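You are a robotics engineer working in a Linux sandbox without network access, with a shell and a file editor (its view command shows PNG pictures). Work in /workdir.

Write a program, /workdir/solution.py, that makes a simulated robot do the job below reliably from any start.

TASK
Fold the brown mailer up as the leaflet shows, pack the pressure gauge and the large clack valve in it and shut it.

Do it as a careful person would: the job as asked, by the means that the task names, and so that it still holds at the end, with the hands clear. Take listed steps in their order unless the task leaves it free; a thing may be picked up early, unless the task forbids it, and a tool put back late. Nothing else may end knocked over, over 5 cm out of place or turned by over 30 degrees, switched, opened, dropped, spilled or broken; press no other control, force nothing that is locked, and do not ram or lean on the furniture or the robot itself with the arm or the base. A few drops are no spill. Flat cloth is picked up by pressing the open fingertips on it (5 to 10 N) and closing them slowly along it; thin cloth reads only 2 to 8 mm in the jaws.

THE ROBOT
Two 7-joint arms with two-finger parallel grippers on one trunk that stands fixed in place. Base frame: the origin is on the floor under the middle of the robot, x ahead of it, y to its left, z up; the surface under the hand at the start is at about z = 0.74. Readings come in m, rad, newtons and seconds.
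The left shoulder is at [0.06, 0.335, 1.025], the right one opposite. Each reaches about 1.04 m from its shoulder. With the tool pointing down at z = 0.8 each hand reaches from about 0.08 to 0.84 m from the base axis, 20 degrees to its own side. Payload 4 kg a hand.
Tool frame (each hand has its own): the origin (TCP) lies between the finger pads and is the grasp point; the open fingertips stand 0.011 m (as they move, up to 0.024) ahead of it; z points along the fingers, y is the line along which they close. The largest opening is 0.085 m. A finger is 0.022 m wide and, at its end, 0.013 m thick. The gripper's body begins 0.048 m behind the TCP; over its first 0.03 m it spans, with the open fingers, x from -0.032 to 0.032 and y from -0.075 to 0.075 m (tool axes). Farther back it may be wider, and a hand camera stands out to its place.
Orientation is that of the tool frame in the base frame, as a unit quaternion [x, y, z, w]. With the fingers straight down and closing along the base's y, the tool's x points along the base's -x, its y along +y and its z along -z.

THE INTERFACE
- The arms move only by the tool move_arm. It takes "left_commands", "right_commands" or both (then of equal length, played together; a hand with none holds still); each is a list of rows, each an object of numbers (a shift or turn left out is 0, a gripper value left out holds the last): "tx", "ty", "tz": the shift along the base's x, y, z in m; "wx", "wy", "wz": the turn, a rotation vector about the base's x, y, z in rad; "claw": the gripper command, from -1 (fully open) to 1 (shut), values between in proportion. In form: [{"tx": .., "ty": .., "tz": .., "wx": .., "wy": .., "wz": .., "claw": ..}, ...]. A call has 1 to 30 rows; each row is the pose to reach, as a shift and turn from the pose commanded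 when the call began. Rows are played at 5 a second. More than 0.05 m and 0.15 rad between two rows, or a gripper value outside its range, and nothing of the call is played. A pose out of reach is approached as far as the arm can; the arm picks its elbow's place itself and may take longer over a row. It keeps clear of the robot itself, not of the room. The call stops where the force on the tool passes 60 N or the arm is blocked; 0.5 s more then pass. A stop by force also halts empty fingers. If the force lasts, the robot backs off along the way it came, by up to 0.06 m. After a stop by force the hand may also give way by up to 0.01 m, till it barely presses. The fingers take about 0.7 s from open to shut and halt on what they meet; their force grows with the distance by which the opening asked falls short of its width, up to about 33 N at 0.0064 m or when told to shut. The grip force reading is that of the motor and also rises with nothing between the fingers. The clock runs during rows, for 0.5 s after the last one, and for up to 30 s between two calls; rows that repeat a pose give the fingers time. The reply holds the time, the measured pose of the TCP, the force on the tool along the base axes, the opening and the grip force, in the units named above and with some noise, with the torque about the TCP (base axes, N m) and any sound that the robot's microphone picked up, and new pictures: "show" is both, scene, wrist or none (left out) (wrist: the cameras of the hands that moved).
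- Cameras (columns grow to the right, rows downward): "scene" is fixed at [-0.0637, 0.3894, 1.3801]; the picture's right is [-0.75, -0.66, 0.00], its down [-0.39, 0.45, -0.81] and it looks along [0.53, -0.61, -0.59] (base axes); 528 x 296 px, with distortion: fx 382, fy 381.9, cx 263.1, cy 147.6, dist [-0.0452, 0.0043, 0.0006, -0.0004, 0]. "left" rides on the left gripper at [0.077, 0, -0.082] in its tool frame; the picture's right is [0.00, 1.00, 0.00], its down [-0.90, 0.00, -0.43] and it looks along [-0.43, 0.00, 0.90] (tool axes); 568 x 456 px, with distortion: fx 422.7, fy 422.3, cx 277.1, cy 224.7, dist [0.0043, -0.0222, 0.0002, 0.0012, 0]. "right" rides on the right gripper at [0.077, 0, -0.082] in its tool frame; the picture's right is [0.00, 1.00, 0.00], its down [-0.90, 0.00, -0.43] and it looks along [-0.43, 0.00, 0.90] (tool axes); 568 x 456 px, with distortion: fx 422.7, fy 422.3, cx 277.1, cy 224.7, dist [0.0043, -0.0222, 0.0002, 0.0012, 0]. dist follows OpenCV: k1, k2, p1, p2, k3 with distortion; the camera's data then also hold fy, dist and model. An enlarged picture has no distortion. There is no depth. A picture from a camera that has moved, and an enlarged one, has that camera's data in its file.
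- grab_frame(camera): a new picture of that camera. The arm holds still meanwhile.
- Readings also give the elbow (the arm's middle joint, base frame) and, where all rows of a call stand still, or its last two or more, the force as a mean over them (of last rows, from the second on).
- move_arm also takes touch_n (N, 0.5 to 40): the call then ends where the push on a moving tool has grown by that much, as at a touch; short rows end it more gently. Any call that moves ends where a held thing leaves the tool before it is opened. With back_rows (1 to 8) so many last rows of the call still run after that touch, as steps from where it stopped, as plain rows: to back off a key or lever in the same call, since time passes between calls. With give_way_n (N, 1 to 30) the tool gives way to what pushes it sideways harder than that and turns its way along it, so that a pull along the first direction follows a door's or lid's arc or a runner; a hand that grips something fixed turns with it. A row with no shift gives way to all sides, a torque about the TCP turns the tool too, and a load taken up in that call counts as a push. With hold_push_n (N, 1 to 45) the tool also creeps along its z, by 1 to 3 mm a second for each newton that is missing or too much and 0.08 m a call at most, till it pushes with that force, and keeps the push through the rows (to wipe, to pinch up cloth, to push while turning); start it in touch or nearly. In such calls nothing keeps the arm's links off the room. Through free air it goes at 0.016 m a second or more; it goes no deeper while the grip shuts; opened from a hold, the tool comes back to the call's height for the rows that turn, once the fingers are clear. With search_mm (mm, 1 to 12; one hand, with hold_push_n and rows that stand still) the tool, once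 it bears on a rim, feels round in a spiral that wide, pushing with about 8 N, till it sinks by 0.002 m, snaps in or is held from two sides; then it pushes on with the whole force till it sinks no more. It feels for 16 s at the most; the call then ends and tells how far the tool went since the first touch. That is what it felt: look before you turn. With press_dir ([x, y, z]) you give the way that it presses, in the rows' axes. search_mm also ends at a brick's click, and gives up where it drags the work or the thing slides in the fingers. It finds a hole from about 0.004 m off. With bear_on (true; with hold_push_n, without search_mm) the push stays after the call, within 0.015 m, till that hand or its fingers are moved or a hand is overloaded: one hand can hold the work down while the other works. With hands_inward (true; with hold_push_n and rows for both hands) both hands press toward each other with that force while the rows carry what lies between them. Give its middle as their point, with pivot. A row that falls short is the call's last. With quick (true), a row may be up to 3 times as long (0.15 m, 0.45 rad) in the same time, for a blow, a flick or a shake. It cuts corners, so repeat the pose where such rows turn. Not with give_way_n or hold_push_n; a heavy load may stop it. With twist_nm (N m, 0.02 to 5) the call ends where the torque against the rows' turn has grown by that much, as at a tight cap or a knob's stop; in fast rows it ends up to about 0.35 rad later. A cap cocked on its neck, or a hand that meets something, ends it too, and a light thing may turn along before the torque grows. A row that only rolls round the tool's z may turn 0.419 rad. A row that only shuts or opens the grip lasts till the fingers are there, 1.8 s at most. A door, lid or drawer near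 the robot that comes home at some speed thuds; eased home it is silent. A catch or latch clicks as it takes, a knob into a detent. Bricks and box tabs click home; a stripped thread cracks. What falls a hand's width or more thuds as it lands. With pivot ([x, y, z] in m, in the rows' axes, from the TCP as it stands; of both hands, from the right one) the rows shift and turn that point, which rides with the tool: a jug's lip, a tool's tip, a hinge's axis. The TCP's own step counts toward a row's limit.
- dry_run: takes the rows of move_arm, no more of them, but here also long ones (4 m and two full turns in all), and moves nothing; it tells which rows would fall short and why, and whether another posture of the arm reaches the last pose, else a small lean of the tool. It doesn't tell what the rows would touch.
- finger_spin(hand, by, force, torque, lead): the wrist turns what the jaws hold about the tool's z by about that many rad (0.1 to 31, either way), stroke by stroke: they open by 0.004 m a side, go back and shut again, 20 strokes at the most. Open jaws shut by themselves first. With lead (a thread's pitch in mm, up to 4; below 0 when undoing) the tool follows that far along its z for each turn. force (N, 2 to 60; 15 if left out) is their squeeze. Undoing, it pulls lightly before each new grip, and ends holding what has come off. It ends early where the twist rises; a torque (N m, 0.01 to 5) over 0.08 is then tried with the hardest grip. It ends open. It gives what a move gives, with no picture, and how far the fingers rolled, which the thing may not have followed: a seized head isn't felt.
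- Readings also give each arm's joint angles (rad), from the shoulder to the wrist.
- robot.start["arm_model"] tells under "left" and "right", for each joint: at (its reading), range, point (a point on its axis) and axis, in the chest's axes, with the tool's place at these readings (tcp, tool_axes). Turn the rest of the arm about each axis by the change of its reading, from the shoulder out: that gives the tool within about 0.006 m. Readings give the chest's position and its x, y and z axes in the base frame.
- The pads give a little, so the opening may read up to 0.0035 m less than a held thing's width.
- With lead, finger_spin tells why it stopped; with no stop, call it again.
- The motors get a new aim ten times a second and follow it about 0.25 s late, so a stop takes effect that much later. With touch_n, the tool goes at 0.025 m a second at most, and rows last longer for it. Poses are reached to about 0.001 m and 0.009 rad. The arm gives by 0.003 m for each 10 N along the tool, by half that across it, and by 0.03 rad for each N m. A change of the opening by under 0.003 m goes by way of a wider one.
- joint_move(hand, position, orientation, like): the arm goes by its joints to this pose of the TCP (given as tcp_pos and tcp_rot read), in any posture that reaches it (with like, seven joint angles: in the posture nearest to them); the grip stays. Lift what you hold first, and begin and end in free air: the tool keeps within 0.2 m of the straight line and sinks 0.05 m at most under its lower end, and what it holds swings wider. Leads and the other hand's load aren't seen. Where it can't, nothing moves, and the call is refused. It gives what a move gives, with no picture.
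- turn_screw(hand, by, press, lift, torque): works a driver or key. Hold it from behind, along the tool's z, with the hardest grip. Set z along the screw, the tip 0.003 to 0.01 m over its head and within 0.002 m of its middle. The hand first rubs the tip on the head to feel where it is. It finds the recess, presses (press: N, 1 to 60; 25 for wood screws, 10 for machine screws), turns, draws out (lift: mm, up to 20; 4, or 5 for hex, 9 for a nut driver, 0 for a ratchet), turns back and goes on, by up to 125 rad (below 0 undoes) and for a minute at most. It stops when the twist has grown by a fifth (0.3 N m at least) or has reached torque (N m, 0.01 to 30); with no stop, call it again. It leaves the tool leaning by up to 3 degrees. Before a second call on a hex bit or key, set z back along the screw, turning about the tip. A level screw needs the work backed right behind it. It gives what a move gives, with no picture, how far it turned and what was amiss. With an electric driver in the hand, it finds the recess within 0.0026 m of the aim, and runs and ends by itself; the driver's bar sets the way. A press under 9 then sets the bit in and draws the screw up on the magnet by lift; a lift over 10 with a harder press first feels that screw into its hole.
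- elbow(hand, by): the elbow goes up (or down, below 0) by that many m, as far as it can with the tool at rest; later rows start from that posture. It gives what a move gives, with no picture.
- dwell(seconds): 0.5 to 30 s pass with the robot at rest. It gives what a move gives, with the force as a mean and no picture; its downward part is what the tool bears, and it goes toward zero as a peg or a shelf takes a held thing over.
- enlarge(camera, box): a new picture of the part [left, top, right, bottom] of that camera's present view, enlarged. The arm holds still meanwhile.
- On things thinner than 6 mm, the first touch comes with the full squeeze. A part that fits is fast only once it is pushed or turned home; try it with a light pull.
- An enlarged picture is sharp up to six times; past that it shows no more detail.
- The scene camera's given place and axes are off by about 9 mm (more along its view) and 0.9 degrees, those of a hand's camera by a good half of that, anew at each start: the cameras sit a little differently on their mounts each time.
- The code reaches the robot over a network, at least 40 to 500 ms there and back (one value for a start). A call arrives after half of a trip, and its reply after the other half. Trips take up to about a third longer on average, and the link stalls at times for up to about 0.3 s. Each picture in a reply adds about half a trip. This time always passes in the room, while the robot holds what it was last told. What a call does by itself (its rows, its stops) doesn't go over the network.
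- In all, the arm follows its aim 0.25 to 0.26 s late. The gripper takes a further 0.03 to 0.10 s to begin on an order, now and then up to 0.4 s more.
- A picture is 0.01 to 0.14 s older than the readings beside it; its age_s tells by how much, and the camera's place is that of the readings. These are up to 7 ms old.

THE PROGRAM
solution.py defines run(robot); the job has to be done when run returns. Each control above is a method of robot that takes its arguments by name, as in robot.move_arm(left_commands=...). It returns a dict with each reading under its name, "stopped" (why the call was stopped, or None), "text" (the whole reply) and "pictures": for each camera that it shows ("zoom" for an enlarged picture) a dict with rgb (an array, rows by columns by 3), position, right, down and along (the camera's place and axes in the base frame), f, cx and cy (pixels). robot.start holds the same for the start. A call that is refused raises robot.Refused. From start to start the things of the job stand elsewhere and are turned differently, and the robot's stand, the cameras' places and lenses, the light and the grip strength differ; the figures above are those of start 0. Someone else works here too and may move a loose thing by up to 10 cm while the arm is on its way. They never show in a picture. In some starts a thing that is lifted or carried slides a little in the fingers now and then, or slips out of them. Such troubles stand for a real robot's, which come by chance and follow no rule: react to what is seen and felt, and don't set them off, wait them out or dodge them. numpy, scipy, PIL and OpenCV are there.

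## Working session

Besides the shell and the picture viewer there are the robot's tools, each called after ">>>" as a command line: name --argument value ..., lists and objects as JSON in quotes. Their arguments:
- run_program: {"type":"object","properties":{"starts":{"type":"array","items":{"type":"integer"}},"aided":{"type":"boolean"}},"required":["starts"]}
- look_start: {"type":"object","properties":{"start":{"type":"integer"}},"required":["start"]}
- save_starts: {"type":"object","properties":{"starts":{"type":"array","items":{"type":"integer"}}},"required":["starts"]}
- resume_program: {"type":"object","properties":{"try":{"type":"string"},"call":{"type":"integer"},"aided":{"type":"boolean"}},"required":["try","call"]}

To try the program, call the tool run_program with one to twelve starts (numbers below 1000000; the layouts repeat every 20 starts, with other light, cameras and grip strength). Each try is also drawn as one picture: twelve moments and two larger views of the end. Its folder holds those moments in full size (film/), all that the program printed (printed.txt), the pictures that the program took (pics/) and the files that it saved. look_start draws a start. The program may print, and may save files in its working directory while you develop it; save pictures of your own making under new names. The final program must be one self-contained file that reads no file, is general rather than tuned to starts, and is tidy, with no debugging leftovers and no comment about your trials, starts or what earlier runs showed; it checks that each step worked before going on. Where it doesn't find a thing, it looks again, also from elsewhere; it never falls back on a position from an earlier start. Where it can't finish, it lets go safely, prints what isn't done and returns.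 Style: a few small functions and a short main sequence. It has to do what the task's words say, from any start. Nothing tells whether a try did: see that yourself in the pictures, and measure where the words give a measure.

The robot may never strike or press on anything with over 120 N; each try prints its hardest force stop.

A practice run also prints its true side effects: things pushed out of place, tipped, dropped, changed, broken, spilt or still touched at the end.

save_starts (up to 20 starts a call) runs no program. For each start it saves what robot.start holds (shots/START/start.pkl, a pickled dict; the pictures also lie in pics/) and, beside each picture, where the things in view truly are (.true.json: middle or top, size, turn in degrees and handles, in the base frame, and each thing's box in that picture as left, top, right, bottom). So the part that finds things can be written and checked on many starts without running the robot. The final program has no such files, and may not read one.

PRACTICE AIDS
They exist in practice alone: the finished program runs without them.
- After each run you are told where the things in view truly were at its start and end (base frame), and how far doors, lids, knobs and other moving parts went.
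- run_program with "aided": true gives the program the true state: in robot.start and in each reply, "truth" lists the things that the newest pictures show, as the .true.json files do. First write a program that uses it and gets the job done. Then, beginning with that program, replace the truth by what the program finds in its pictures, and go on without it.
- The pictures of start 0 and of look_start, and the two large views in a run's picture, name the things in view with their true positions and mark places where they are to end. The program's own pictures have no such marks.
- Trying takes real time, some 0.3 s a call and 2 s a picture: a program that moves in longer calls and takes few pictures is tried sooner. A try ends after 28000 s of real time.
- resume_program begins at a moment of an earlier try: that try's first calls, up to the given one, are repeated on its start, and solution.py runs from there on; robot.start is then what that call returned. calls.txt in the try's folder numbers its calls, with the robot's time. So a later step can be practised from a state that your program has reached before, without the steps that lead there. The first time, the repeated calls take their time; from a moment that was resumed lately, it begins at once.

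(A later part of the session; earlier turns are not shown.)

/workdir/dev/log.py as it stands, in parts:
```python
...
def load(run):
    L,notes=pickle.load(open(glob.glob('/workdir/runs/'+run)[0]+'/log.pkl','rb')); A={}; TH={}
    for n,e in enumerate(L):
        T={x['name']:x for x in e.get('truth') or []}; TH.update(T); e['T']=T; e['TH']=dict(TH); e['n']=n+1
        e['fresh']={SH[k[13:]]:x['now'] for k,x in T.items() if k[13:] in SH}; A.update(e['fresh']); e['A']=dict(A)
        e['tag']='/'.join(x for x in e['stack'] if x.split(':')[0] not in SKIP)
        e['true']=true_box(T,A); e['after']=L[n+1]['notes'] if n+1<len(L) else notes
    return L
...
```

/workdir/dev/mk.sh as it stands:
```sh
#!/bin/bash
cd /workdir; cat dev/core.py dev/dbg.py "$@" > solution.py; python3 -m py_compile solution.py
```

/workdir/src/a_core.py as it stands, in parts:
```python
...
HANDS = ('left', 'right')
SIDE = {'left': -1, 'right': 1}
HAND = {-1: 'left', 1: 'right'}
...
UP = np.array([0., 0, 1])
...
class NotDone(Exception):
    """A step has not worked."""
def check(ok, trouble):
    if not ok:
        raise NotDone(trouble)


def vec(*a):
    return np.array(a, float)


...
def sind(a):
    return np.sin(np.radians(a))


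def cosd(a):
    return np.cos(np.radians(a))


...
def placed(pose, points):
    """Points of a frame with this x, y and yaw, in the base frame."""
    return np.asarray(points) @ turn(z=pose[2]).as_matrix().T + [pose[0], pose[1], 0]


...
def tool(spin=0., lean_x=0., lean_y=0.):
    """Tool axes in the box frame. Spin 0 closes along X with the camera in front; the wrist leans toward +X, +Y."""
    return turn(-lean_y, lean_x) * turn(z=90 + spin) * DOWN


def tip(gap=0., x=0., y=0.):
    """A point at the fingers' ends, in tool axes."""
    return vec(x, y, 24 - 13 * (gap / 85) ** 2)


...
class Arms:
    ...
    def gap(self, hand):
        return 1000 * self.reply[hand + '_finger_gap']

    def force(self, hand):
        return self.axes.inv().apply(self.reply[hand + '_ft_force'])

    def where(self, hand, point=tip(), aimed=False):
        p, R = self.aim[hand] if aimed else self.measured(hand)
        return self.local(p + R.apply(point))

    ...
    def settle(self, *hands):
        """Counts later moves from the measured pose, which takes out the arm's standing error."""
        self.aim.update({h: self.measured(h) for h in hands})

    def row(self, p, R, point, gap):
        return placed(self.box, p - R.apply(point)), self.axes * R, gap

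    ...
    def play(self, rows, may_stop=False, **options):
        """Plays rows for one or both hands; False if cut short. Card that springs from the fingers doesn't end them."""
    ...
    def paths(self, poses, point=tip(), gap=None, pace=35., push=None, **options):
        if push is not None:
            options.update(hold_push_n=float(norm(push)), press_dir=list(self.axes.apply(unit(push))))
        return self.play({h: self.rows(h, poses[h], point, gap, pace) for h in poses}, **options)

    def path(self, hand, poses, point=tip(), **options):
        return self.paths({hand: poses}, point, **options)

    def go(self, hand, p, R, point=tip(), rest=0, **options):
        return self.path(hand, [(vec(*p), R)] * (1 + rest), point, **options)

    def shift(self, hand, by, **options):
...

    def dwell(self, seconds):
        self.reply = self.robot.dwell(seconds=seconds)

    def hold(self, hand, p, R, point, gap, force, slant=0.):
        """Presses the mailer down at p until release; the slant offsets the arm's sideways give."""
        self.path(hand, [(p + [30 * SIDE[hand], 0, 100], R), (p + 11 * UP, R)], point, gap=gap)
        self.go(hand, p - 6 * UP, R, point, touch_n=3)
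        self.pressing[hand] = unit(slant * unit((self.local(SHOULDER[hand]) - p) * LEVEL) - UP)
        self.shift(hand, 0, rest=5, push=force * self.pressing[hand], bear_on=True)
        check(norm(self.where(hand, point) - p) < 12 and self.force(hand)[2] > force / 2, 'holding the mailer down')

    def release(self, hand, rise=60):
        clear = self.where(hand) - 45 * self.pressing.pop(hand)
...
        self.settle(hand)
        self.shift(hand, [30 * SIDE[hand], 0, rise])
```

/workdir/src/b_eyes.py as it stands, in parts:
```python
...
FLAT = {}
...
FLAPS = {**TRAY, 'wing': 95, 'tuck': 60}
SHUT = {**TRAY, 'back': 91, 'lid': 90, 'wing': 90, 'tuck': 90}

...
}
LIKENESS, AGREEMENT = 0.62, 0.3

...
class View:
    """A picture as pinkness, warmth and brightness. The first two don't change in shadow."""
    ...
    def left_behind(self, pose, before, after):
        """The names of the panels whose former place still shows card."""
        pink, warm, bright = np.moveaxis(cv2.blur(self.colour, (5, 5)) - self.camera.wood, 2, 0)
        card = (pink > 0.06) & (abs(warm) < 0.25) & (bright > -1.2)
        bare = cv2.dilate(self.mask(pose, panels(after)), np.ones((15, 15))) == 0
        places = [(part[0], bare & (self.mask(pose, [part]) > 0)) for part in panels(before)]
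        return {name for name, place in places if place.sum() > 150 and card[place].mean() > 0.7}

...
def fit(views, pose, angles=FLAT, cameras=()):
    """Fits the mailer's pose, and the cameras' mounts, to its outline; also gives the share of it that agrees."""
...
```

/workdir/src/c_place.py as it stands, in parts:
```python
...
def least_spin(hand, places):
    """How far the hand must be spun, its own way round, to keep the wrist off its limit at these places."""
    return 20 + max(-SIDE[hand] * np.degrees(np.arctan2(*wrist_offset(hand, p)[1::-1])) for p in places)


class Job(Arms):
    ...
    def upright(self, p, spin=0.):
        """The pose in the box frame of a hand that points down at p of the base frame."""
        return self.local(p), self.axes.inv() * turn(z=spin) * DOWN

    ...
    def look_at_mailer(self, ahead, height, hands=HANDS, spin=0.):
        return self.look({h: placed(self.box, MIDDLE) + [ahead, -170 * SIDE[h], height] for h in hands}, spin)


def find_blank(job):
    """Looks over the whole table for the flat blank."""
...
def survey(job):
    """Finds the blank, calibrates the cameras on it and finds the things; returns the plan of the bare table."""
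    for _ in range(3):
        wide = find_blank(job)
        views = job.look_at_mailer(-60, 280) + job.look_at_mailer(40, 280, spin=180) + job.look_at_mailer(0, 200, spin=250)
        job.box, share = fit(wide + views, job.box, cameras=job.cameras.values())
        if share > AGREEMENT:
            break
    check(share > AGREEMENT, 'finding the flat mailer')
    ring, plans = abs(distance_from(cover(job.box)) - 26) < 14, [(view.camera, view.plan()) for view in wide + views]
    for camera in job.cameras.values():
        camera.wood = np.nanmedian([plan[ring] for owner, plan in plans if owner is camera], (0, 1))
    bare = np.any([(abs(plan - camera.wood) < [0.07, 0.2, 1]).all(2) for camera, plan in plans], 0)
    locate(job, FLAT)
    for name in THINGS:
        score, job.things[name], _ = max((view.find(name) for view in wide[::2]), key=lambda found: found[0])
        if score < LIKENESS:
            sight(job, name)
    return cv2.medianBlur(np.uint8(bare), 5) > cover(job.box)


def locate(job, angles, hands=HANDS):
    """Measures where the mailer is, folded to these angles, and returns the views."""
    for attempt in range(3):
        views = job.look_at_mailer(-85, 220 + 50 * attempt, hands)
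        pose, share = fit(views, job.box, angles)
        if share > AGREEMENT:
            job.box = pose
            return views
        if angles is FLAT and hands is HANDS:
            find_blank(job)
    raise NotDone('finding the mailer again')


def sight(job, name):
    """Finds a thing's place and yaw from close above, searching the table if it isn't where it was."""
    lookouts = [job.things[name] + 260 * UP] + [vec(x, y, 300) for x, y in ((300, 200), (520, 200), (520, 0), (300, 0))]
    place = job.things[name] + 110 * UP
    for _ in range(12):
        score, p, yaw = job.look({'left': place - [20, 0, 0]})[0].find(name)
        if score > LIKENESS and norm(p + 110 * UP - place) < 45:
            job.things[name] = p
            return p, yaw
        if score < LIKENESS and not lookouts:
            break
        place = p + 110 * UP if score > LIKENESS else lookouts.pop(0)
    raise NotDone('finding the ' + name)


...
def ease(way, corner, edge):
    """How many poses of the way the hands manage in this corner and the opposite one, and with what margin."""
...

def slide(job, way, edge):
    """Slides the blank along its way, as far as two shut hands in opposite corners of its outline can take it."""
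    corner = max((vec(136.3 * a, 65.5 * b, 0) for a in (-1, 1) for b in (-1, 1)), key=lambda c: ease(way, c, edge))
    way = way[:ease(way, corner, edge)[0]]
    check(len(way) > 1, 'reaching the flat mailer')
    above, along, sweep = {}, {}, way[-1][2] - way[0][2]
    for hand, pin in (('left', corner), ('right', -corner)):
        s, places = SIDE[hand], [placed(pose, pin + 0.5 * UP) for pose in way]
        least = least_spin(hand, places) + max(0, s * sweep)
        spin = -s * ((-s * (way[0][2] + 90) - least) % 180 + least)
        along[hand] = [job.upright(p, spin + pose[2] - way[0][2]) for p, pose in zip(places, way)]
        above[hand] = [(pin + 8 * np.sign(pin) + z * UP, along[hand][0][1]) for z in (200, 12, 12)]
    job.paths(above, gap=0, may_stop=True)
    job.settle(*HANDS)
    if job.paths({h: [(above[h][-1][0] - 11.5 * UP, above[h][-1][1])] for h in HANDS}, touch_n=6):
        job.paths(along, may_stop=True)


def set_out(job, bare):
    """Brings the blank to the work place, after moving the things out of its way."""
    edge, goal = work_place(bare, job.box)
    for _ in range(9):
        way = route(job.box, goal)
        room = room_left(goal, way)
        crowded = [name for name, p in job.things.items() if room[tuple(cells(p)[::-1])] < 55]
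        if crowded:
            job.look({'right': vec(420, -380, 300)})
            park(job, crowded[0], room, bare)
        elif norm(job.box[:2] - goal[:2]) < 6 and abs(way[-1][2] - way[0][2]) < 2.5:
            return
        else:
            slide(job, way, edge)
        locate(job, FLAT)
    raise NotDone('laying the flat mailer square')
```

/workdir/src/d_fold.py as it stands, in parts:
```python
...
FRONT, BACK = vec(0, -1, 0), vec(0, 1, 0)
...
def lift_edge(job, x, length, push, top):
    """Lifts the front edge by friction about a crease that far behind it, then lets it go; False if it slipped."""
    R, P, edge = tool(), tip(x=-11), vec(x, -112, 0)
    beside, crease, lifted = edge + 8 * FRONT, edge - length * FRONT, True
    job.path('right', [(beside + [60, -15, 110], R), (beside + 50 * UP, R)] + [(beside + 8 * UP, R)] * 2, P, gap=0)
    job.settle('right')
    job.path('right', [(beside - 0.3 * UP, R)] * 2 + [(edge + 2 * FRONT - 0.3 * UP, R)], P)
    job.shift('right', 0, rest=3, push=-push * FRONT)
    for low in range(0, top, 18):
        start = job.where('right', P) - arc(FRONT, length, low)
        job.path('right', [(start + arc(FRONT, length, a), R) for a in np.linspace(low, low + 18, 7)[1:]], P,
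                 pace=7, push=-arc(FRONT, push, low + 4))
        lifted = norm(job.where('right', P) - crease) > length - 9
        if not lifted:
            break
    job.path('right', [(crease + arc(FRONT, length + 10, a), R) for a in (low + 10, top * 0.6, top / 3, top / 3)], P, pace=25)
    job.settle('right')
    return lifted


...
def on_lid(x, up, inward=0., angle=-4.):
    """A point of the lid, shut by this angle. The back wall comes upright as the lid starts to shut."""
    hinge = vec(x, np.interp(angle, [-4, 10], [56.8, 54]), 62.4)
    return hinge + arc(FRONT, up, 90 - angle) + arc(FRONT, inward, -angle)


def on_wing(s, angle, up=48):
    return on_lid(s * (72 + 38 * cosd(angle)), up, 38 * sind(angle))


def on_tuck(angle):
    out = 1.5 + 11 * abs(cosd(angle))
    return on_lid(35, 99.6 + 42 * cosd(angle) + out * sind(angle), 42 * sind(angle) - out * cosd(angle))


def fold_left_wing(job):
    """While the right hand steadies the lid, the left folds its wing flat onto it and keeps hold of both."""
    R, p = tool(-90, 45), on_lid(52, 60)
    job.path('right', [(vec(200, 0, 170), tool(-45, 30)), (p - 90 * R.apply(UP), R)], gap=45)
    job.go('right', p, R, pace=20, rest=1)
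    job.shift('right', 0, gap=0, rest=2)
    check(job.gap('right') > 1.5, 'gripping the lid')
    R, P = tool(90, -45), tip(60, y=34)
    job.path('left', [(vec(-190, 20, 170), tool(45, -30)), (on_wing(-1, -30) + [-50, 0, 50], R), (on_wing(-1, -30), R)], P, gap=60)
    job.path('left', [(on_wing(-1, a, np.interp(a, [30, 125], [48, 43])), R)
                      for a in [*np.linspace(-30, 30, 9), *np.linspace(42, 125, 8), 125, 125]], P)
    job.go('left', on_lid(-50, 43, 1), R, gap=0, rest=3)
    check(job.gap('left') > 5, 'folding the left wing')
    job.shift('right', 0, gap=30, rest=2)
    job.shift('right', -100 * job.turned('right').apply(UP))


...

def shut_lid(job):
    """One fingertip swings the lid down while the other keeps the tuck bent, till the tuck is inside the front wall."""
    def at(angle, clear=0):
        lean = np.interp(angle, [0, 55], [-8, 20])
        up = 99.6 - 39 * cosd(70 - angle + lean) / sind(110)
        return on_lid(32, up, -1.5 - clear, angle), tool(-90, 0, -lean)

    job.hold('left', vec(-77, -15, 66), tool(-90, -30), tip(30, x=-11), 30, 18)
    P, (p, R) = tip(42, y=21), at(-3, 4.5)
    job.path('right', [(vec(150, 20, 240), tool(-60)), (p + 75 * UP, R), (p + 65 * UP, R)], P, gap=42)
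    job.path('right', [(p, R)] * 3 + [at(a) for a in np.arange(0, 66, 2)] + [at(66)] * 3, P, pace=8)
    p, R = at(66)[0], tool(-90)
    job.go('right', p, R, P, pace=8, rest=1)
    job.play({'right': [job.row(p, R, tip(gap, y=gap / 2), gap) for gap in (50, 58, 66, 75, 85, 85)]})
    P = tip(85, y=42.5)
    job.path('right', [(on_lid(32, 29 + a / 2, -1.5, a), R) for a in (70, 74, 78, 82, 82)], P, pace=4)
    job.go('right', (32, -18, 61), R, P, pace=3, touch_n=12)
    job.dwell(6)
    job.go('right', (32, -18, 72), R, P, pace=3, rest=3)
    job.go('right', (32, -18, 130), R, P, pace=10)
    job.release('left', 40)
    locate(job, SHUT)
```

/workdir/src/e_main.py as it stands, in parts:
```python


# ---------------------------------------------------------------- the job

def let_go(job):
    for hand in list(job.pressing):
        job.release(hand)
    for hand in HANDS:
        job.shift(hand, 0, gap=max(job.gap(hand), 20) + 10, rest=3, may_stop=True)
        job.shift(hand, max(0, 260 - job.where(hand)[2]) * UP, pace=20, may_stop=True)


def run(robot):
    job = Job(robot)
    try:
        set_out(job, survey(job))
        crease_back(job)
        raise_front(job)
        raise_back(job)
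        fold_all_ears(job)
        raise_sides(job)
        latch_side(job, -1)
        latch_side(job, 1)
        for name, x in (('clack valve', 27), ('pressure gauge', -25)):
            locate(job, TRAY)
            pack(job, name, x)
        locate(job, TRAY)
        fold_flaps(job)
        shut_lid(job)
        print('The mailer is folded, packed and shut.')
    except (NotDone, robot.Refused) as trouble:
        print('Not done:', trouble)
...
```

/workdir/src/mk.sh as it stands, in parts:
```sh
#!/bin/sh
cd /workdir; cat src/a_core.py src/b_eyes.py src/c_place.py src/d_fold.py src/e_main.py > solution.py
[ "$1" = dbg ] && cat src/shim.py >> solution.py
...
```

```bash
cd /workdir; python3 - <<'E'
s=open('src/c_place.py').read()
a=s.index("def locate("); b=s.index("def sight(")
s=s[:a]+'''def locate(job, angles, hands=HANDS):
    """Measures where the mailer is, folded to these angles; searches more widely if it isn't where it was."""
    near = [vec(x, 0, 0) for x in (0, -14, 14)]
    far = [vec(x, y, 0) for x in range(-100, 101, 25) for y in range(-100, 101, 40)]
    for attempt in range(4):
        views = job.look_at_mailer(-85, 320 if attempt % 2 else 220, hands)
        pose, share = max((fit(views, job.box + shift, angles) for shift in (far if attempt % 2 else near)),
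                          key=lambda found: found[1])
        if share > (0.6 if 'outer' in angles else 0.2):
            moved, job.box = norm(pose - job.box), pose
            if moved < 25:
                return views
        elif angles is FLAT and hands is HANDS and attempt % 2:
            find_blank(job)
    raise NotDone('finding the mailer again')


'''+s[b:]
s=s.replace("share > AGREEMENT","share > 0.3")
a=s.index("def slide("); b=s.index("def set_out(")
s=s[:a]+'''def slide(job, way, edge):
    """Slides the blank along its way, as far as two shut hands in opposite corners of its outline can take it."""
    corner = max((vec(139 * a, 68 * b, 0) for a in (-1, 1) for b in (-1, 1)), key=lambda c: ease(way, c, edge))
    way = way[:ease(way, corner, edge)[0]]
    check(len(way) > 1, 'reaching the flat mailer')
    above, along, sweep = {}, {}, way[-1][2] - way[0][2]
    for hand, pin in (('left', corner), ('right', -corner)):
        s, out = SIDE[hand], np.sign(pin)
        least = least_spin(hand, [placed(pose, pin) for pose in way]) + max(0, s * sweep)
        spin = -s * ((-s * (way[0][2] + 90) - least) % 180 + least) - way[0][2]
        places = [(way[0], pin + 5 * out), *[(pose, pin) for pose in way], (way[-1], pin - 3 * out)]
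        along[hand] = [job.upright(placed(pose, p - 1.2 * UP), spin + pose[2]) for pose, p in places]
        above[hand] = [(pin + 5 * out + z * UP, along[hand][0][1]) for z in (200, 60, 12, 12)]
    job.paths({h: above[h][:1] for h in HANDS}, gap=0, may_stop=True)
    job.paths({h: above[h][1:] for h in HANDS}, may_stop=True)
    job.settle(*HANDS)
    job.paths(along, may_stop=True)
    job.box = way[-1]


'''+s[b:]
s=s.replace("norm(job.box[:2] - goal[:2]) < 6 and abs(way[-1][2] - way[0][2]) < 2.5","norm(job.box[:2] - goal[:2]) < 7 and abs(way[-1][2] - way[0][2]) < 3")
open('src/c_place.py','w').write(s)

s=open('src/b_eyes.py').read()
s=s.replace("LIKENESS, AGREEMENT = 0.62, 0.3","LIKENESS = 0.62")
s=s.replace("SHUT = {","AJAR = {**FLAPS, 'lid': 60}\nSHUT = {")
open('src/b_eyes.py','w').write(s)

s=open('src/d_fold.py').read()
s=s.replace('''    job.path('right', [(beside - 0.3 * UP, R)] * 2 + [(edge + 2 * FRONT - 0.3 * UP, R)], P)
''','''    for height in (0, 1.3):  # Level with the table's top, the finger may catch on the table's own edge.
        job.path('right', [(beside + height * UP, R)] * 2 + [(edge + 2 * FRONT + height * UP, R)], P)
        if job.force('right') @ FRONT < 3:
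            break
''')
a=s.index("def fold_left_wing("); b=s.index("def shut_lid(")
s=s[:a]+'''def fold_wing(job, s, gap):
    """Sweeps a wing round with one finger of the open hand, then pinches it toward the lid."""
    hand, R, P = HAND[s], tool(-90 * s, 45 * s), tip(60, y=-34 * s)
    job.path(hand, [(on_wing(s, -30) + [50 * s, 0, 50], R), (on_wing(s, -30), R)], P, gap=60)
    job.path(hand, [(on_wing(s, a, np.interp(a, [30, 125], [48, 43])), R)
                    for a in (*np.linspace(-30, 30, 9), *np.linspace(42, 125, 8), 125, 125)], P)
    job.go(hand, on_lid(50 * s, 43, max(1, gap / 2 - 1.5)), R, tip(gap), gap=gap, rest=5)


def leave_wing(job, s):
    job.go(HAND[s], on_lid(50 * s, 43, 14), tool(-90 * s, 45 * s), gap=50, rest=2)
    job.shift(HAND[s], [90 * s, -10, 50], pace=15)


def fold_tuck(job):
    R = tool(0, 18)
    sweep = [-15, *np.linspace(-8, 27, 6), *np.linspace(40, 112, 8), *[112] * 5, *np.linspace(100, 40, 5)]
    job.path('right', [(on_lid(150, 190, 30), tool(-45, 30)), (on_lid(45, 190, -35), R)], gap=0)
    job.path('right', [(on_tuck(a), R) for a in sweep] + [(on_lid(50, 180, 20), R)])


def fold_flaps(job):
    """The right hand steadies the lid for the left wing; the left keeps hold of that for the other wing and the tuck."""
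    R, p = tool(-90, 45), on_lid(52, 60)
    job.paths({'left': [(vec(-190, 20, 170), tool(45, -30))],
               'right': [(vec(200, 0, 170), tool(-45, 30)), (p - 90 * R.apply(UP), R)]}, gap=45)
    job.go('right', p, R, pace=20, rest=1)
    job.shift('right', 0, gap=0, rest=2)
    check(job.gap('right') > 1.5, 'gripping the lid')
    fold_wing(job, -1, 0)
    check(job.gap('left') > 5, 'folding the left wing')
    job.shift('right', 0, gap=30, rest=2)
    job.shift('right', -120 * R.apply(UP))
    fold_wing(job, 1, 16)
    leave_wing(job, 1)
    fold_tuck(job)
    leave_wing(job, -1)
    job.go('left', (-200, -20, 170), tool(60, -30))
    locate(job, FLAPS)


'''+s[b:]
a=s.index("def shut_lid(")
s=s[:a]+'''def shut_lid(job):
    """One fingertip swings the lid down while the other keeps the tuck bent, till the tuck is inside the front wall."""
    def at(angle, clear=0):
        lean = np.interp(angle, [0, 55], [-8, 20])
        up = 99.6 - 39 * cosd(70 - angle + lean) / sind(110)
        return on_lid(32, up, -1.5 - clear, angle), tool(-90, 0, -lean)

    job.hold('left', vec(-77, -15, 66), tool(-90, -30), tip(30, x=-11), 30, 18)
    P, (p, R) = tip(42, y=21), at(-3, 9)
    job.path('right', [(vec(150, 20, 240), tool(-60)), (p + 75 * UP, R), (p + 65 * UP, R)], P, gap=42)
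    job.path('right', [(p, R)] * 3 + [at(a) for a in np.arange(0, 26, 2)], P, pace=8)
    job.path('right', [at(a) for a in np.arange(26, 67, 2)], P, pace=8)
    inside = [(vec(32, y, z), tool(-90, 0, -lean)) for y, z, lean in ((-6.7, 87, 17), (-9, 82, 13), (-10.5, 77, 8))]
    job.path('right', inside, P, pace=3)
    p, R = inside[-1][0], tool(-90)
    job.play({'right': [job.row(p, R, tip(gap, y=gap / 2), gap) for gap in (50, 58, 66, 75, 85, 85)]})
    P = tip(85, y=42.5)
    job.go('right', (32, -18, 61), R, P, pace=3, touch_n=12)
    job.dwell(6)
    down = job.where('right', P)[2] < 64
    job.go('right', (32, -18, 72), R, P, pace=3, rest=3)
    job.path('right', [(vec(32, -18, 130), R), (vec(200, -18, 250), R)], P, pace=20)
    job.release('left', 40)
    job.go('left', (-150, 0, 170), tool(-90, -20), tip(85), gap=85, rest=15)
    job.shift('left', 0, show='wrist')
    view = View(job.reply['pictures']['left'], job.cameras['left'])
    check(down and 'lid' not in view.left_behind(job.box, AJAR, SHUT), 'shutting the lid')
'''
open('src/d_fold.py','w').write(s)
E
python3 - <<'E'
import sys; sys.path.insert(0,'/workdir/dev')
from log import *
for r in ('061_start0','061_start9'): print(load(r)[-1]['cpu'])
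L=load('061_start0'); print(L[165]['text']); print(L[165]['stopped'])
print(tool(90,-45).apply([0,34,0]),tool(-90,45).apply([0,-34,0]))
E
python3 dev/log.py 061_start0 'raise_front|raise_back|fold_all|raise_sides|latch' | grep -v "look:\|release:" | cut -c1-170 | sed 's/[a-z_]*:[0-9]*\/\([a-z_]*:[0-9]*\)/\1/g' | head -90
```

```text
47.740004703
59.233935302
time: 429.9
left_tcp_pos: [0.3776, -0.0439, 0.7707]
left_tcp_rot: [0.012, 1.0, 0.002, -0.001]
left_ft_force: [0.3, 0.1, -0.7]
left_wrist_torque: [0.01, -0.01, 0.01]
left_finger_gap: 0.0136
left_gripper_force: 0.4
left_joint angles: [0.644, 0.815, -0.356, 1.679, 0.396, 0.723, 1.967]
left_elbow: [0.3064, 0.1499, 1.3144]
right_tcp_pos: [0.3734, -0.1885, 0.8018]
right_tcp_rot: [0.009, 0.988, 0.156, 0.0]
right_ft_force: [-0.4, 0.3, 0.4]
right_wrist_torque: [-0.01, 0.0, -0.03]
right_finger_gap: 0.0507
right_gripper_force: 1.4
right_joint angles: [-0.546, 0.792, -1.005, 2.248, 0.88, 0.452, 2.051]
right_elbow: [0.3089, -0.4926, 1.3245]
left joints allow a turn about the tool's z of: [1.571, -6.283]
chest position: [-0.0001, 0.0001, 1.0247]
chest axes: [[1.0, 0.0, 0.0], [0.0, 1.0, 0.0], [0.0, 0.0, 1.0]]
stopped in row 2 (left hand): the held thing left the tool; the commanded pose is now the measured one
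stopped in row 2 (left hand): the held thing left the tool; the commanded pose is now the measured one
[-2.94425059e-15 -3.40000000e+01 -2.94425059e-15] [  0. -34.   0.]
82 t193 pin:658/hold:185 L 32,24,17.0 g0.2 f0,1,0 | B=14
83 t194 hold:186 L 32,25,7.1 g0.2 f0,-1,2 e1,0,6 | STOP touch
84 t196 hold:188 L 31,25,4.4 g0.2 f0,-1,39 e-1,-1,-3 |
88 t203 lift_edge:670 R 24,-131,8.7 g0.0 f0,-1,0 |
89 t204 lift_edge:672 R 24,-125,0.0 g0.0 f0,-1,0 |
90 t206 lift_edge:673 R 24,-123,0.5 g0.0 f-1,-17,4 e0,2,1 |
91 t208 lift_edge:676 R 25,-120,17.7 g0.0 f0,-16,0 | F=17
92 t209 lift_edge:676 R 25,-111,36.2 g0.0 f0,-13,7 | F=36
93 t211 lift_edge:681 R 23,-124,13.5 g0.0 f-1,0,0 e-1,7,-1 | F=13
94 t213 raise_front:713 R 25,-128,2.4 g0.0 f0,0,0 e1,-3,0 |
95 t215 raise_front:714 R 25,-121,2.3 g0.0 f0,-5,0 e1,4,0 |
96 t217 raise_front:716 R 25,-111,30.3 g0.0 f1,-5,-2 e0,-6,-1 | F=37
97 t219 raise_front:717 R 54,-31,39.7 g0.0 f1,-4,1 | F=131
98 t221 overbend:701 R 54,-22,31.1 g0.0 f0,-8,10 e-1,-2,3 | rfe=-19 F=144 lfe=-19
99 t222 overbend:704 R 54,-21,29.6 g0.0 f0,-7,10 e-1,-2,3 | rfe=-25 F=146 lfe=-25
100 t230 dwell:181 L 32,26,4.5 g0.2 f0,1,38 R 54,-21,29.1 g0.0 f1,-6,8 | rfe=-28 lfe=-28
101 t233 raise_front:721 R 56,-94,90.5 g0.0 f-1,-1,0 e1,2,1 | F=87 rfe=-13 lfe=-13
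104 t240 pin:658/hold:185 L -145,0,19.5 g80.9 f1,0,0 | box0,2,0.0
105 t241 hold:186 L -146,1,10.8 g80.9 f0,1,1 e0,1,8 | box0,2,-0.2 STOP touch
106 t243 hold:188 L -145,0,9.6 g82.5 f0,-1,33 e1,-1,-2 | box0,2,-0.2
110 t254 raise_back:736 R -41,272,18.7 g0.1 f0,1,-1 |
111 t260 raise_back:738 R -42,81,203.3 g0.1 f1,1,0 e-2,0,1 | T=3 L=10 B=78
112 t265 raise_back:738 R -26,27,50.9 g0.1 f1,-4,9 e-2,-2,4 | L=1 B=126 T=1
113 t267 overbend:701 R -24,24,34.1 g0.1 f2,4,14 e-2,4,6 | B=141 lbe=-7 rbe=-7
114 t268 overbend:704 R -24,22,32.1 g0.1 f1,4,16 e-2,4,8 | B=144 lbe=-13 rbe=-13
115 t277 dwell:181 L -145,-3,9.4 g82.5 f-1,-4,34 R -24,20,28.8 g0.1 f0,3,11 | B=148 lbe=-28 rbe=-28
116 t280 raise_back:740 R -40,181,260.7 g0.1 f1,0,0 | lbe=-12 B=87
117 t284 raise_back:741 R 218,1,151.9 g0.1 f0,0,0 e-2,1,2 |
118 t291 fold_ears:763/fold_ear:756 R 49,-28,15.7 g0.1 f2,2,-1 e-1,2,0 | rfe=149 F=64 rbe=-12
119 t297 fold_ear:756 R 173,-25,71.5 g0.1 f0,1,0 e-2,0,1 | rfe=84
120 t303 fold_ear:756 R 48,31,16.6 g0.1 f0,-1,2 | rbe=148 B=64 F=70 box-2,3,0.7
121 t310 fold_ear:756 R 172,25,72.0 g0.1 f0,-1,0 e-3,0,2 | rbe=84 rfe=67 box-2,2,0.3
122 t311 fold_ears:765 R 133,0,22.1 g23.7 f0,0,0 e-2,0,2 | box-2,2,0.3
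123 t315 fold_ears:766 R 163,1,70.5 g23.7 f0,0,-1 e-2,1,0 | rfe=84 box-2,1,0.3
124 t317 hold:185 R 144,2,19.9 g79.8 f1,1,0 | box-2,1,0.3
125 t318 hold:186 R 144,1,11.0 g79.8 f0,1,0 e-1,1,8 | box-2,1,0.3 STOP touch
126 t320 hold:188 R 144,1,10.0 g82.6 f1,-2,34 | box-2,1,0.3
130 t332 fold_ear:756 L -49,-29,15.2 g0.1 f0,1,2 | lfe=154 F=59 B=68 box-2,1,0.3
131 t337 fold_ear:756 L -175,-24,70.3 g0.1 f1,0,2 | lfe=87 box-2,1,0.3
132 t344 fold_ear:756 L -49,31,15.1 g0.1 f0,-1,1 | lbe=154 B=57 F=71 box-2,1,0.3
133 t349 fold_ear:756 L -175,25,70.1 g0.1 f0,0,0 | lbe=87 lfe=69 box-2,1,0.3
134 t350 fold_ears:765 L -135,0,19.3 g23.7 f0,1,0 | box-2,1,0.3
135 t355 fold_ears:766 L -165,1,70.0 g23.7 f0,0,0 | lfe=87 box-2,1,0.3
136 t359 square_walls:772 L -34,-93,46.6 g0.0 f0,0,0 e1,2,2 | F=73 B=68 box-2,1,0.3
137 t361 square_walls:773 L -33,-61,45.0 g0.0 f0,0,1 | F=93 box-2,1,0.3
138 t365 square_walls:774 L -35,161,185.7 g0.0 f0,0,1 | F=88 box-2,1,0.3
139 t368 square_walls:775 L -34,54,196.1 g0.0 f-1,0,-1 | B=93 box-2,1,0.3
140 t370 square_walls:776 L -170,22,243.8 g0.0 f0,0,1 e0,2,-1 | B=88 box-2,1,0.3
147 t383 bend_flaps:820 L -179,1,102.8 g85.4 f1,-1,1 e-1,1,3 R 179,2,99.5 g85.0 f1,0,-1 e1,2,0 |
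148 t385 jaws:814 L -178,1,11.8 g85.4 f0,0,0 R 177,2,9.2 g85.0 f0,0,-1 e0,2,-2 |
149 t386 jaws:814 L -169,0,3.5 g85.4 f0,-1,-1 R 172,-1,3.2 g85.0 f0,0,0 |
150 t388 jaws:814 L -170,0,3.0 g85.4 f-6,0,1 R 171,-1,3.3 g85.0 f5,0,0 |
151 t392 jaws:814 L -159,0,47.2 g85.4 f-3,0,1 e-2,0,0 R 159,0,46.4 g85.0 f4,-1,0 e2,0,0 | ri=13 li=12 rt=13 lt=13 ro=7 lo=8
152 t393 jaws:814 L -145,0,55.5 g85.4 f-5,-2,3 R 145,-1,56.1 g85.0 f3,-1,2 | li=22 ri=17 lt=30 rt=35 lo=0 ro=-0
153 t396 jaws:814 L -196,-1,12.1 g45.5 f-1,0,4 e2,-1,0 R 197,1,12.5 g45.4 f1,0,-1 e-2,1,1 | ri=2 li=5 rt=12 lt=9
154 t399 jaws:814 L -148,0,49.8 g45.5 f-1,1,0 e3,0,0 R 149,0,50.2 g45.4 f1,0,1 | li=16 ri=12 lt=25 rt=29 lo=13 ro=12
155 t402 jaws:814 L -144,0,30.1 g2.9 f-3,-1,0 R 145,0,30.6 g3.0 f4,1,0 | li=11 ri=5 lt=70 rt=76 ro=9 lo=9
156 t407 jaws:814 L -134,-1,55.9 g2.9 f-2,1,2 e2,-1,0 R 135,-1,55.9 g2.9 f2,0,0 | li=8 lt=46 rt=51 ro=34 lo=35
157 t412 jaws:814 L -149,1,127.9 g60.1 f0,1,0 e3,1,0 R 150,0,128.1 g60.1 f-1,0,0 e-2,0,0 | rt=40 lt=36 ro=31 lo=30
158 t414 jaws:814 L -197,-2,45.7 g60.1 f0,0,0 e2,-2,-1 R 198,1,47.6 g60.1 f-1,0,0 |
159 t419 jaws:814 L -64,-8,65.7 g60.3 f-2,-1,0 e2,0,-1 R 65,-7,66.2 g60.4 f1,0,-1 | lt=51 rt=53 ri=6 li=10 lo=90 ro=90 lfe=90 rfe=90 lbe=90 rbe=90 box0,2,0.2
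160 t421 jaws:814 L -61,-8,51.8 g49.5 f-2,1,2 e-1,0,8 R 62,-8,51.1 g49.7 f3,0,1 e3,0,7 | rt=85 lt=80 li=15 ri=11 STOP row 8 (left hand): the held thing left the tool; the
161 t423 jaws:814 L -61,-9,43.1 g50.8 f0,-1,0 R 60,-8,42.8 g51.0 f1,2,1 | rt=94 lt=93 ri=14 F=86
162 t424 jaws:814 L -63,-8,30.5 g44.0 f0,0,2 | li=35 lt=95
163 t426 jaws:814 L -67,-9,17.7 g37.8 f0,0,0 | li=50 lt=97
164 t427 jaws:814 L -71,-8,12.9 g26.5 f-1,-1,4 | li=64
165 t428 jaws:814 L -74,-8,12.7 g21.3 f-2,-3,9 e1,0,5 | li=82 lt=84
166 t430 jaws:814 L -79,-7,7.0 g13.6 f0,0,-1 | li=100 lt=79 STOP row 2 (left hand): the held thing left the tool; the commanded p
167 t431 jaws:814 L -78,-8,6.8 g13.6 f-1,0,-1 |
168 t432 jaws:814 L -80,-8,7.7 g9.2 f-1,-1,0 | lt=81 TEXT heard: click
169 t433 jaws:814 L -82,-8,7.9 g9.2 f1,-1,0 | box-2,1,0.0
170 t435 jaws:814 L -78,-8,6.9 g22.1 f0,1,0 | box-2,1,0.0
171 t436 jaws:814 L -78,-8,79.7 g22.1 f0,0,0 | box-2,1,0.0
172 t437 latch_side:869 L -80,-8,75.5 g0.0 f-1,0,0 | box-2,1,0.0
173 t438 latch_side:870 L -78,-8,63.8 g0.0 f-1,-3,8 e2,0,4 | lt=86 li=94 box-2,1,0.0
174 t440 latch_side:871 L -189,-8,130.9 g0.0 f0,0,-1 | B=86 box-1,1,-0.1
175 t441 jaws:814 R 62,-7,29.9 g42.8 f-1,0,0 | ri=34 box-1,1,0.0
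176 t442 jaws:814 R 66,-8,18.2 g37.5 f0,0,1 | ri=49 box-1,1,0.2
177 t444 jaws:814 R 69,-9,12.5 g26.8 f-2,-1,5 e-2,-1,2 | ri=64 box-3,0,0.2
178 t445 jaws:814 R 73,-9,8.2 g20.2 f-1,-1,5 | ri=89 rt=80 box-2,0,0.2
179 t446 jaws:814 R 77,-9,7.6 g11.7 f1,0,0 | ri=108 rt=70 box-2,0,0.4
180 t447 jaws:814 R 79,-8,7.6 g9.3 f0,0,0 | ri=110
181 t448 jaws:814 R 83,-8,7.4 g9.3 f0,0,1 | box2,1,0.2
182 t450 jaws:814 R 78,-9,8.3 g22.4 f1,0,1 | ri=102 rt=77 box2,0,0.2
183 t451 jaws:814 R 77,-8,79.5 g22.4 f-1,1,0 | box2,0,0.2
184 t452 latch_side:869 R 78,-8,75.7 g0.3 f0,0,0 | box2,0,0.2
185 t454 latch_side:870 R 77,-8,63.5 g0.3 f0,0,10 e-3,0,4 | rt=89 ri=91 box2,0,0.2 TEXT heard: click
186 t455 latch_side:871 R 188,-9,130.4 g0.3 f-1,1,1 | box2,0,0.2
```

```bash
cd /workdir; wc -l src/*; cat src/mk.sh; cat src/a_core.py
```

```text
  195 src/a_core.py
  211 src/b_eyes.py
  232 src/c_place.py
  350 src/d_fold.py
   33 src/e_main.py
    5 src/mk.sh
   39 src/shim.py
 1065 total
#!/bin/sh
cd /workdir; cat src/a_core.py src/b_eyes.py src/c_place.py src/d_fold.py src/e_main.py > solution.py
[ "$1" = dbg ] && cat src/shim.py >> solution.py
[ -n "$2" ] && cat "$2" >> solution.py
python3 -m py_compile solution.py; wc -l solution.py
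"""Folds the brown mailer, packs the pressure gauge and the clack valve in it and shuts it.

Lengths are in mm and angles in degrees. Most moves are given in the box frame: its origin lies on the table under the
middle of the mailer's floor, X points to the right side wall and Y to the lid.
"""
import re

import cv2
import numpy as np
from numpy.linalg import norm
from scipy.optimize import least_squares
from scipy.spatial.transform import Rotation as Rot

TABLE = 740.
HANDS = ('left', 'right')
SIDE = {'left': -1, 'right': 1}
HAND = {-1: 'left', 1: 'right'}
SHOULDER = {'left': np.array([60., 335, 1025 - TABLE]), 'right': np.array([60., -335, 1025 - TABLE])}
DOWN = Rot.from_quat([0, 1, 0, 0])
UP = np.array([0., 0, 1])
LEVEL = np.array([1., 1, 0])


class NotDone(Exception):
    """A step has not worked."""


def check(ok, trouble):
    if not ok:
        raise NotDone(trouble)


def vec(*a):
    return np.array(a, float)


def unit(v):
    return np.asarray(v, float) / norm(v)


def sind(a):
    return np.sin(np.radians(a))


def cosd(a):
    return np.cos(np.radians(a))


def turn(x=0., y=0., z=0.):
    return Rot.from_rotvec([x, y, z], degrees=True)


def placed(pose, points):
    """Points of a frame with this x, y and yaw, in the base frame."""
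    return np.asarray(points) @ turn(z=pose[2]).as_matrix().T + [pose[0], pose[1], 0]


# ---------------------------------------------------------------- moving the arms

def tool(spin=0., lean_x=0., lean_y=0.):
    """Tool axes in the box frame. Spin 0 closes along X with the camera in front; the wrist leans toward +X, +Y."""
    return turn(-lean_y, lean_x) * turn(z=90 + spin) * DOWN


def tip(gap=0., x=0., y=0.):
    """A point at the fingers' ends, in tool axes."""
    return vec(x, y, 24 - 13 * (gap / 85) ** 2)


def lean_and_spin(hand, R):
    """Splits an orientation into a lean and a spin that lies within the wrist's range."""
    z = -R.apply(UP)
    axis = np.cross(UP, z)
    lean = axis / max(norm(axis), 1e-9) * np.degrees(np.arccos(np.clip(z[2], -1, 1)))
    spin = (turn(*lean).inv() * R * DOWN.inv()).as_rotvec(degrees=True)[2]
    low = -50 if hand == 'left' else -310
    return vec(lean[0], lean[1], (spin - low) % 360 + low)


class Arms:
    """Moves points of the tools along paths in the box frame. Heights count from the table."""

    def __init__(self, robot):
        self.robot, self.reply, self.box = robot, robot.start, vec(0, 0, -90)
        self.aim = {h: self.measured(h) for h in HANDS}
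        self.grip, self.pressing, self.clicks = {h: 85. for h in HANDS}, {}, 0

    @property
    def axes(self):
        return turn(z=self.box[2])

    def local(self, p):
        return self.axes.inv().apply(p - self.box * LEVEL)

    def measured(self, hand):
        return 1000 * vec(*self.reply[hand + '_tcp_pos']) - TABLE * UP, Rot.from_quat(self.reply[hand + '_tcp_rot'])

    def gap(self, hand):
        return 1000 * self.reply[hand + '_finger_gap']

    def force(self, hand):
        return self.axes.inv().apply(self.reply[hand + '_ft_force'])

    def where(self, hand, point=tip(), aimed=False):
        p, R = self.aim[hand] if aimed else self.measured(hand)
        return self.local(p + R.apply(point))

    def turned(self, hand):
        return self.axes.inv() * self.aim[hand][1]

    def settle(self, *hands):
        """Counts later moves from the measured pose, which takes out the arm's standing error."""
        self.aim.update({h: self.measured(h) for h in hands})

    def row(self, p, R, point, gap):
        return placed(self.box, p - R.apply(point)), self.axes * R, gap

    def rows(self, hand, poses, point=tip(), gap=None, pace=35.):
        """Cuts a path into rows of at most pace mm."""
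        p, R = self.aim[hand]
        a, q0, rows = p + R.apply(point), lean_and_spin(hand, R), []
        for p, R in poses:
            b, q1 = placed(self.box, p), lean_and_spin(hand, self.axes * R)
            n = int(max(norm(b - a) / pace, norm(q1 - q0) / 8)) + 1
            for k in np.arange(1, n + 1) / n:
                q = q0 + (q1 - q0) * k
                R = turn(q[0], q[1]) * turn(z=q[2]) * DOWN
                rows.append((a + (b - a) * k - R.apply(point), R, gap))
            a, q0 = b, q1
        return rows

    def command(self, hand, p, R, gap):
        values = [*(p - self.aim[hand][0]) / 1000, *(R * self.aim[hand][1].inv()).as_rotvec()]
        values += [] if gap is None else [np.clip(1 - gap / 42.5, -1, 1)]
        return dict(zip(('tx', 'ty', 'tz', 'wx', 'wy', 'wz', 'claw'), map(float, values)))

    def distance(self, rows, k):
        return sum(norm(rows[h][k][0] - self.aim[h][0]) + 300 * (rows[h][k][1] * self.aim[h][1].inv()).magnitude()
                   for h in rows)

    def play(self, rows, may_stop=False, **options):
        """Plays rows for one or both hands; False if cut short. Card that springs from the fingers doesn't end them."""
        count, first, stops = max(map(len, rows.values())), 0, 0
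        rows = {h: r + r[-1:] * (count - len(r)) for h, r in rows.items()}
        may_stop = may_stop or 'touch_n' in options or 'hold_push_n' in options
        while first < count:
            self.reply = self.robot.move_arm(
                **{h + '_commands': [self.command(h, *row) for row in rows[h][first:first + 30]] for h in rows},
                **options)
            stop, self.clicks = self.reply['stopped'], self.clicks + self.reply['text'].count('click')
            for hand in rows:
                p, R, gap = rows[hand][first:first + 30][-1]
                self.aim[hand], self.grip[hand] = (p, R), self.grip[hand] if gap is None else gap
            if stop or 'hold_push_n' in options:
                self.settle(*rows)
            if stop and 'left the tool' in stop and not may_stop and stops < 3:
                played = range(first, first + int(re.search(r'row (\d+)', stop)[1]))
                first, stops = min(played, key=lambda k: self.distance(rows, k)), stops + 1
            elif stop:
                check(may_stop, 'the arm was stopped: ' + stop)
                return False
            else:
                first += 30
        return 'out of reach' not in self.reply['text']

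    def paths(self, poses, point=tip(), gap=None, pace=35., push=None, **options):
        if push is not None:
            options.update(hold_push_n=float(norm(push)), press_dir=list(self.axes.apply(unit(push))))
        return self.play({h: self.rows(h, poses[h], point, gap, pace) for h in poses}, **options)

    def path(self, hand, poses, point=tip(), **options):
        return self.paths({hand: poses}, point, **options)

    def go(self, hand, p, R, point=tip(), rest=0, **options):
        return self.path(hand, [(vec(*p), R)] * (1 + rest), point, **options)

    def shift(self, hand, by, **options):
        return self.go(hand, self.where(hand, aimed=True) + by, self.turned(hand), **options)

    def dwell(self, seconds):
        self.reply = self.robot.dwell(seconds=seconds)

    def hold(self, hand, p, R, point, gap, force, slant=0.):
        """Presses the mailer down at p until release; the slant offsets the arm's sideways give."""
        self.path(hand, [(p + [30 * SIDE[hand], 0, 100], R), (p + 11 * UP, R)], point, gap=gap)
        self.go(hand, p - 6 * UP, R, point, touch_n=3)
        self.pressing[hand] = unit(slant * unit((self.local(SHOULDER[hand]) - p) * LEVEL) - UP)
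        self.shift(hand, 0, rest=5, push=force * self.pressing[hand], bear_on=True)
        check(norm(self.where(hand, point) - p) < 12 and self.force(hand)[2] > force / 2, 'holding the mailer down')

    def release(self, hand, rise=60):
        clear = self.where(hand) - 45 * self.pressing.pop(hand)
        self.go(hand, clear, self.turned(hand), pace=15, rest=1)
        self.settle(hand)
        self.shift(hand, [30 * SIDE[hand], 0, rise])
```

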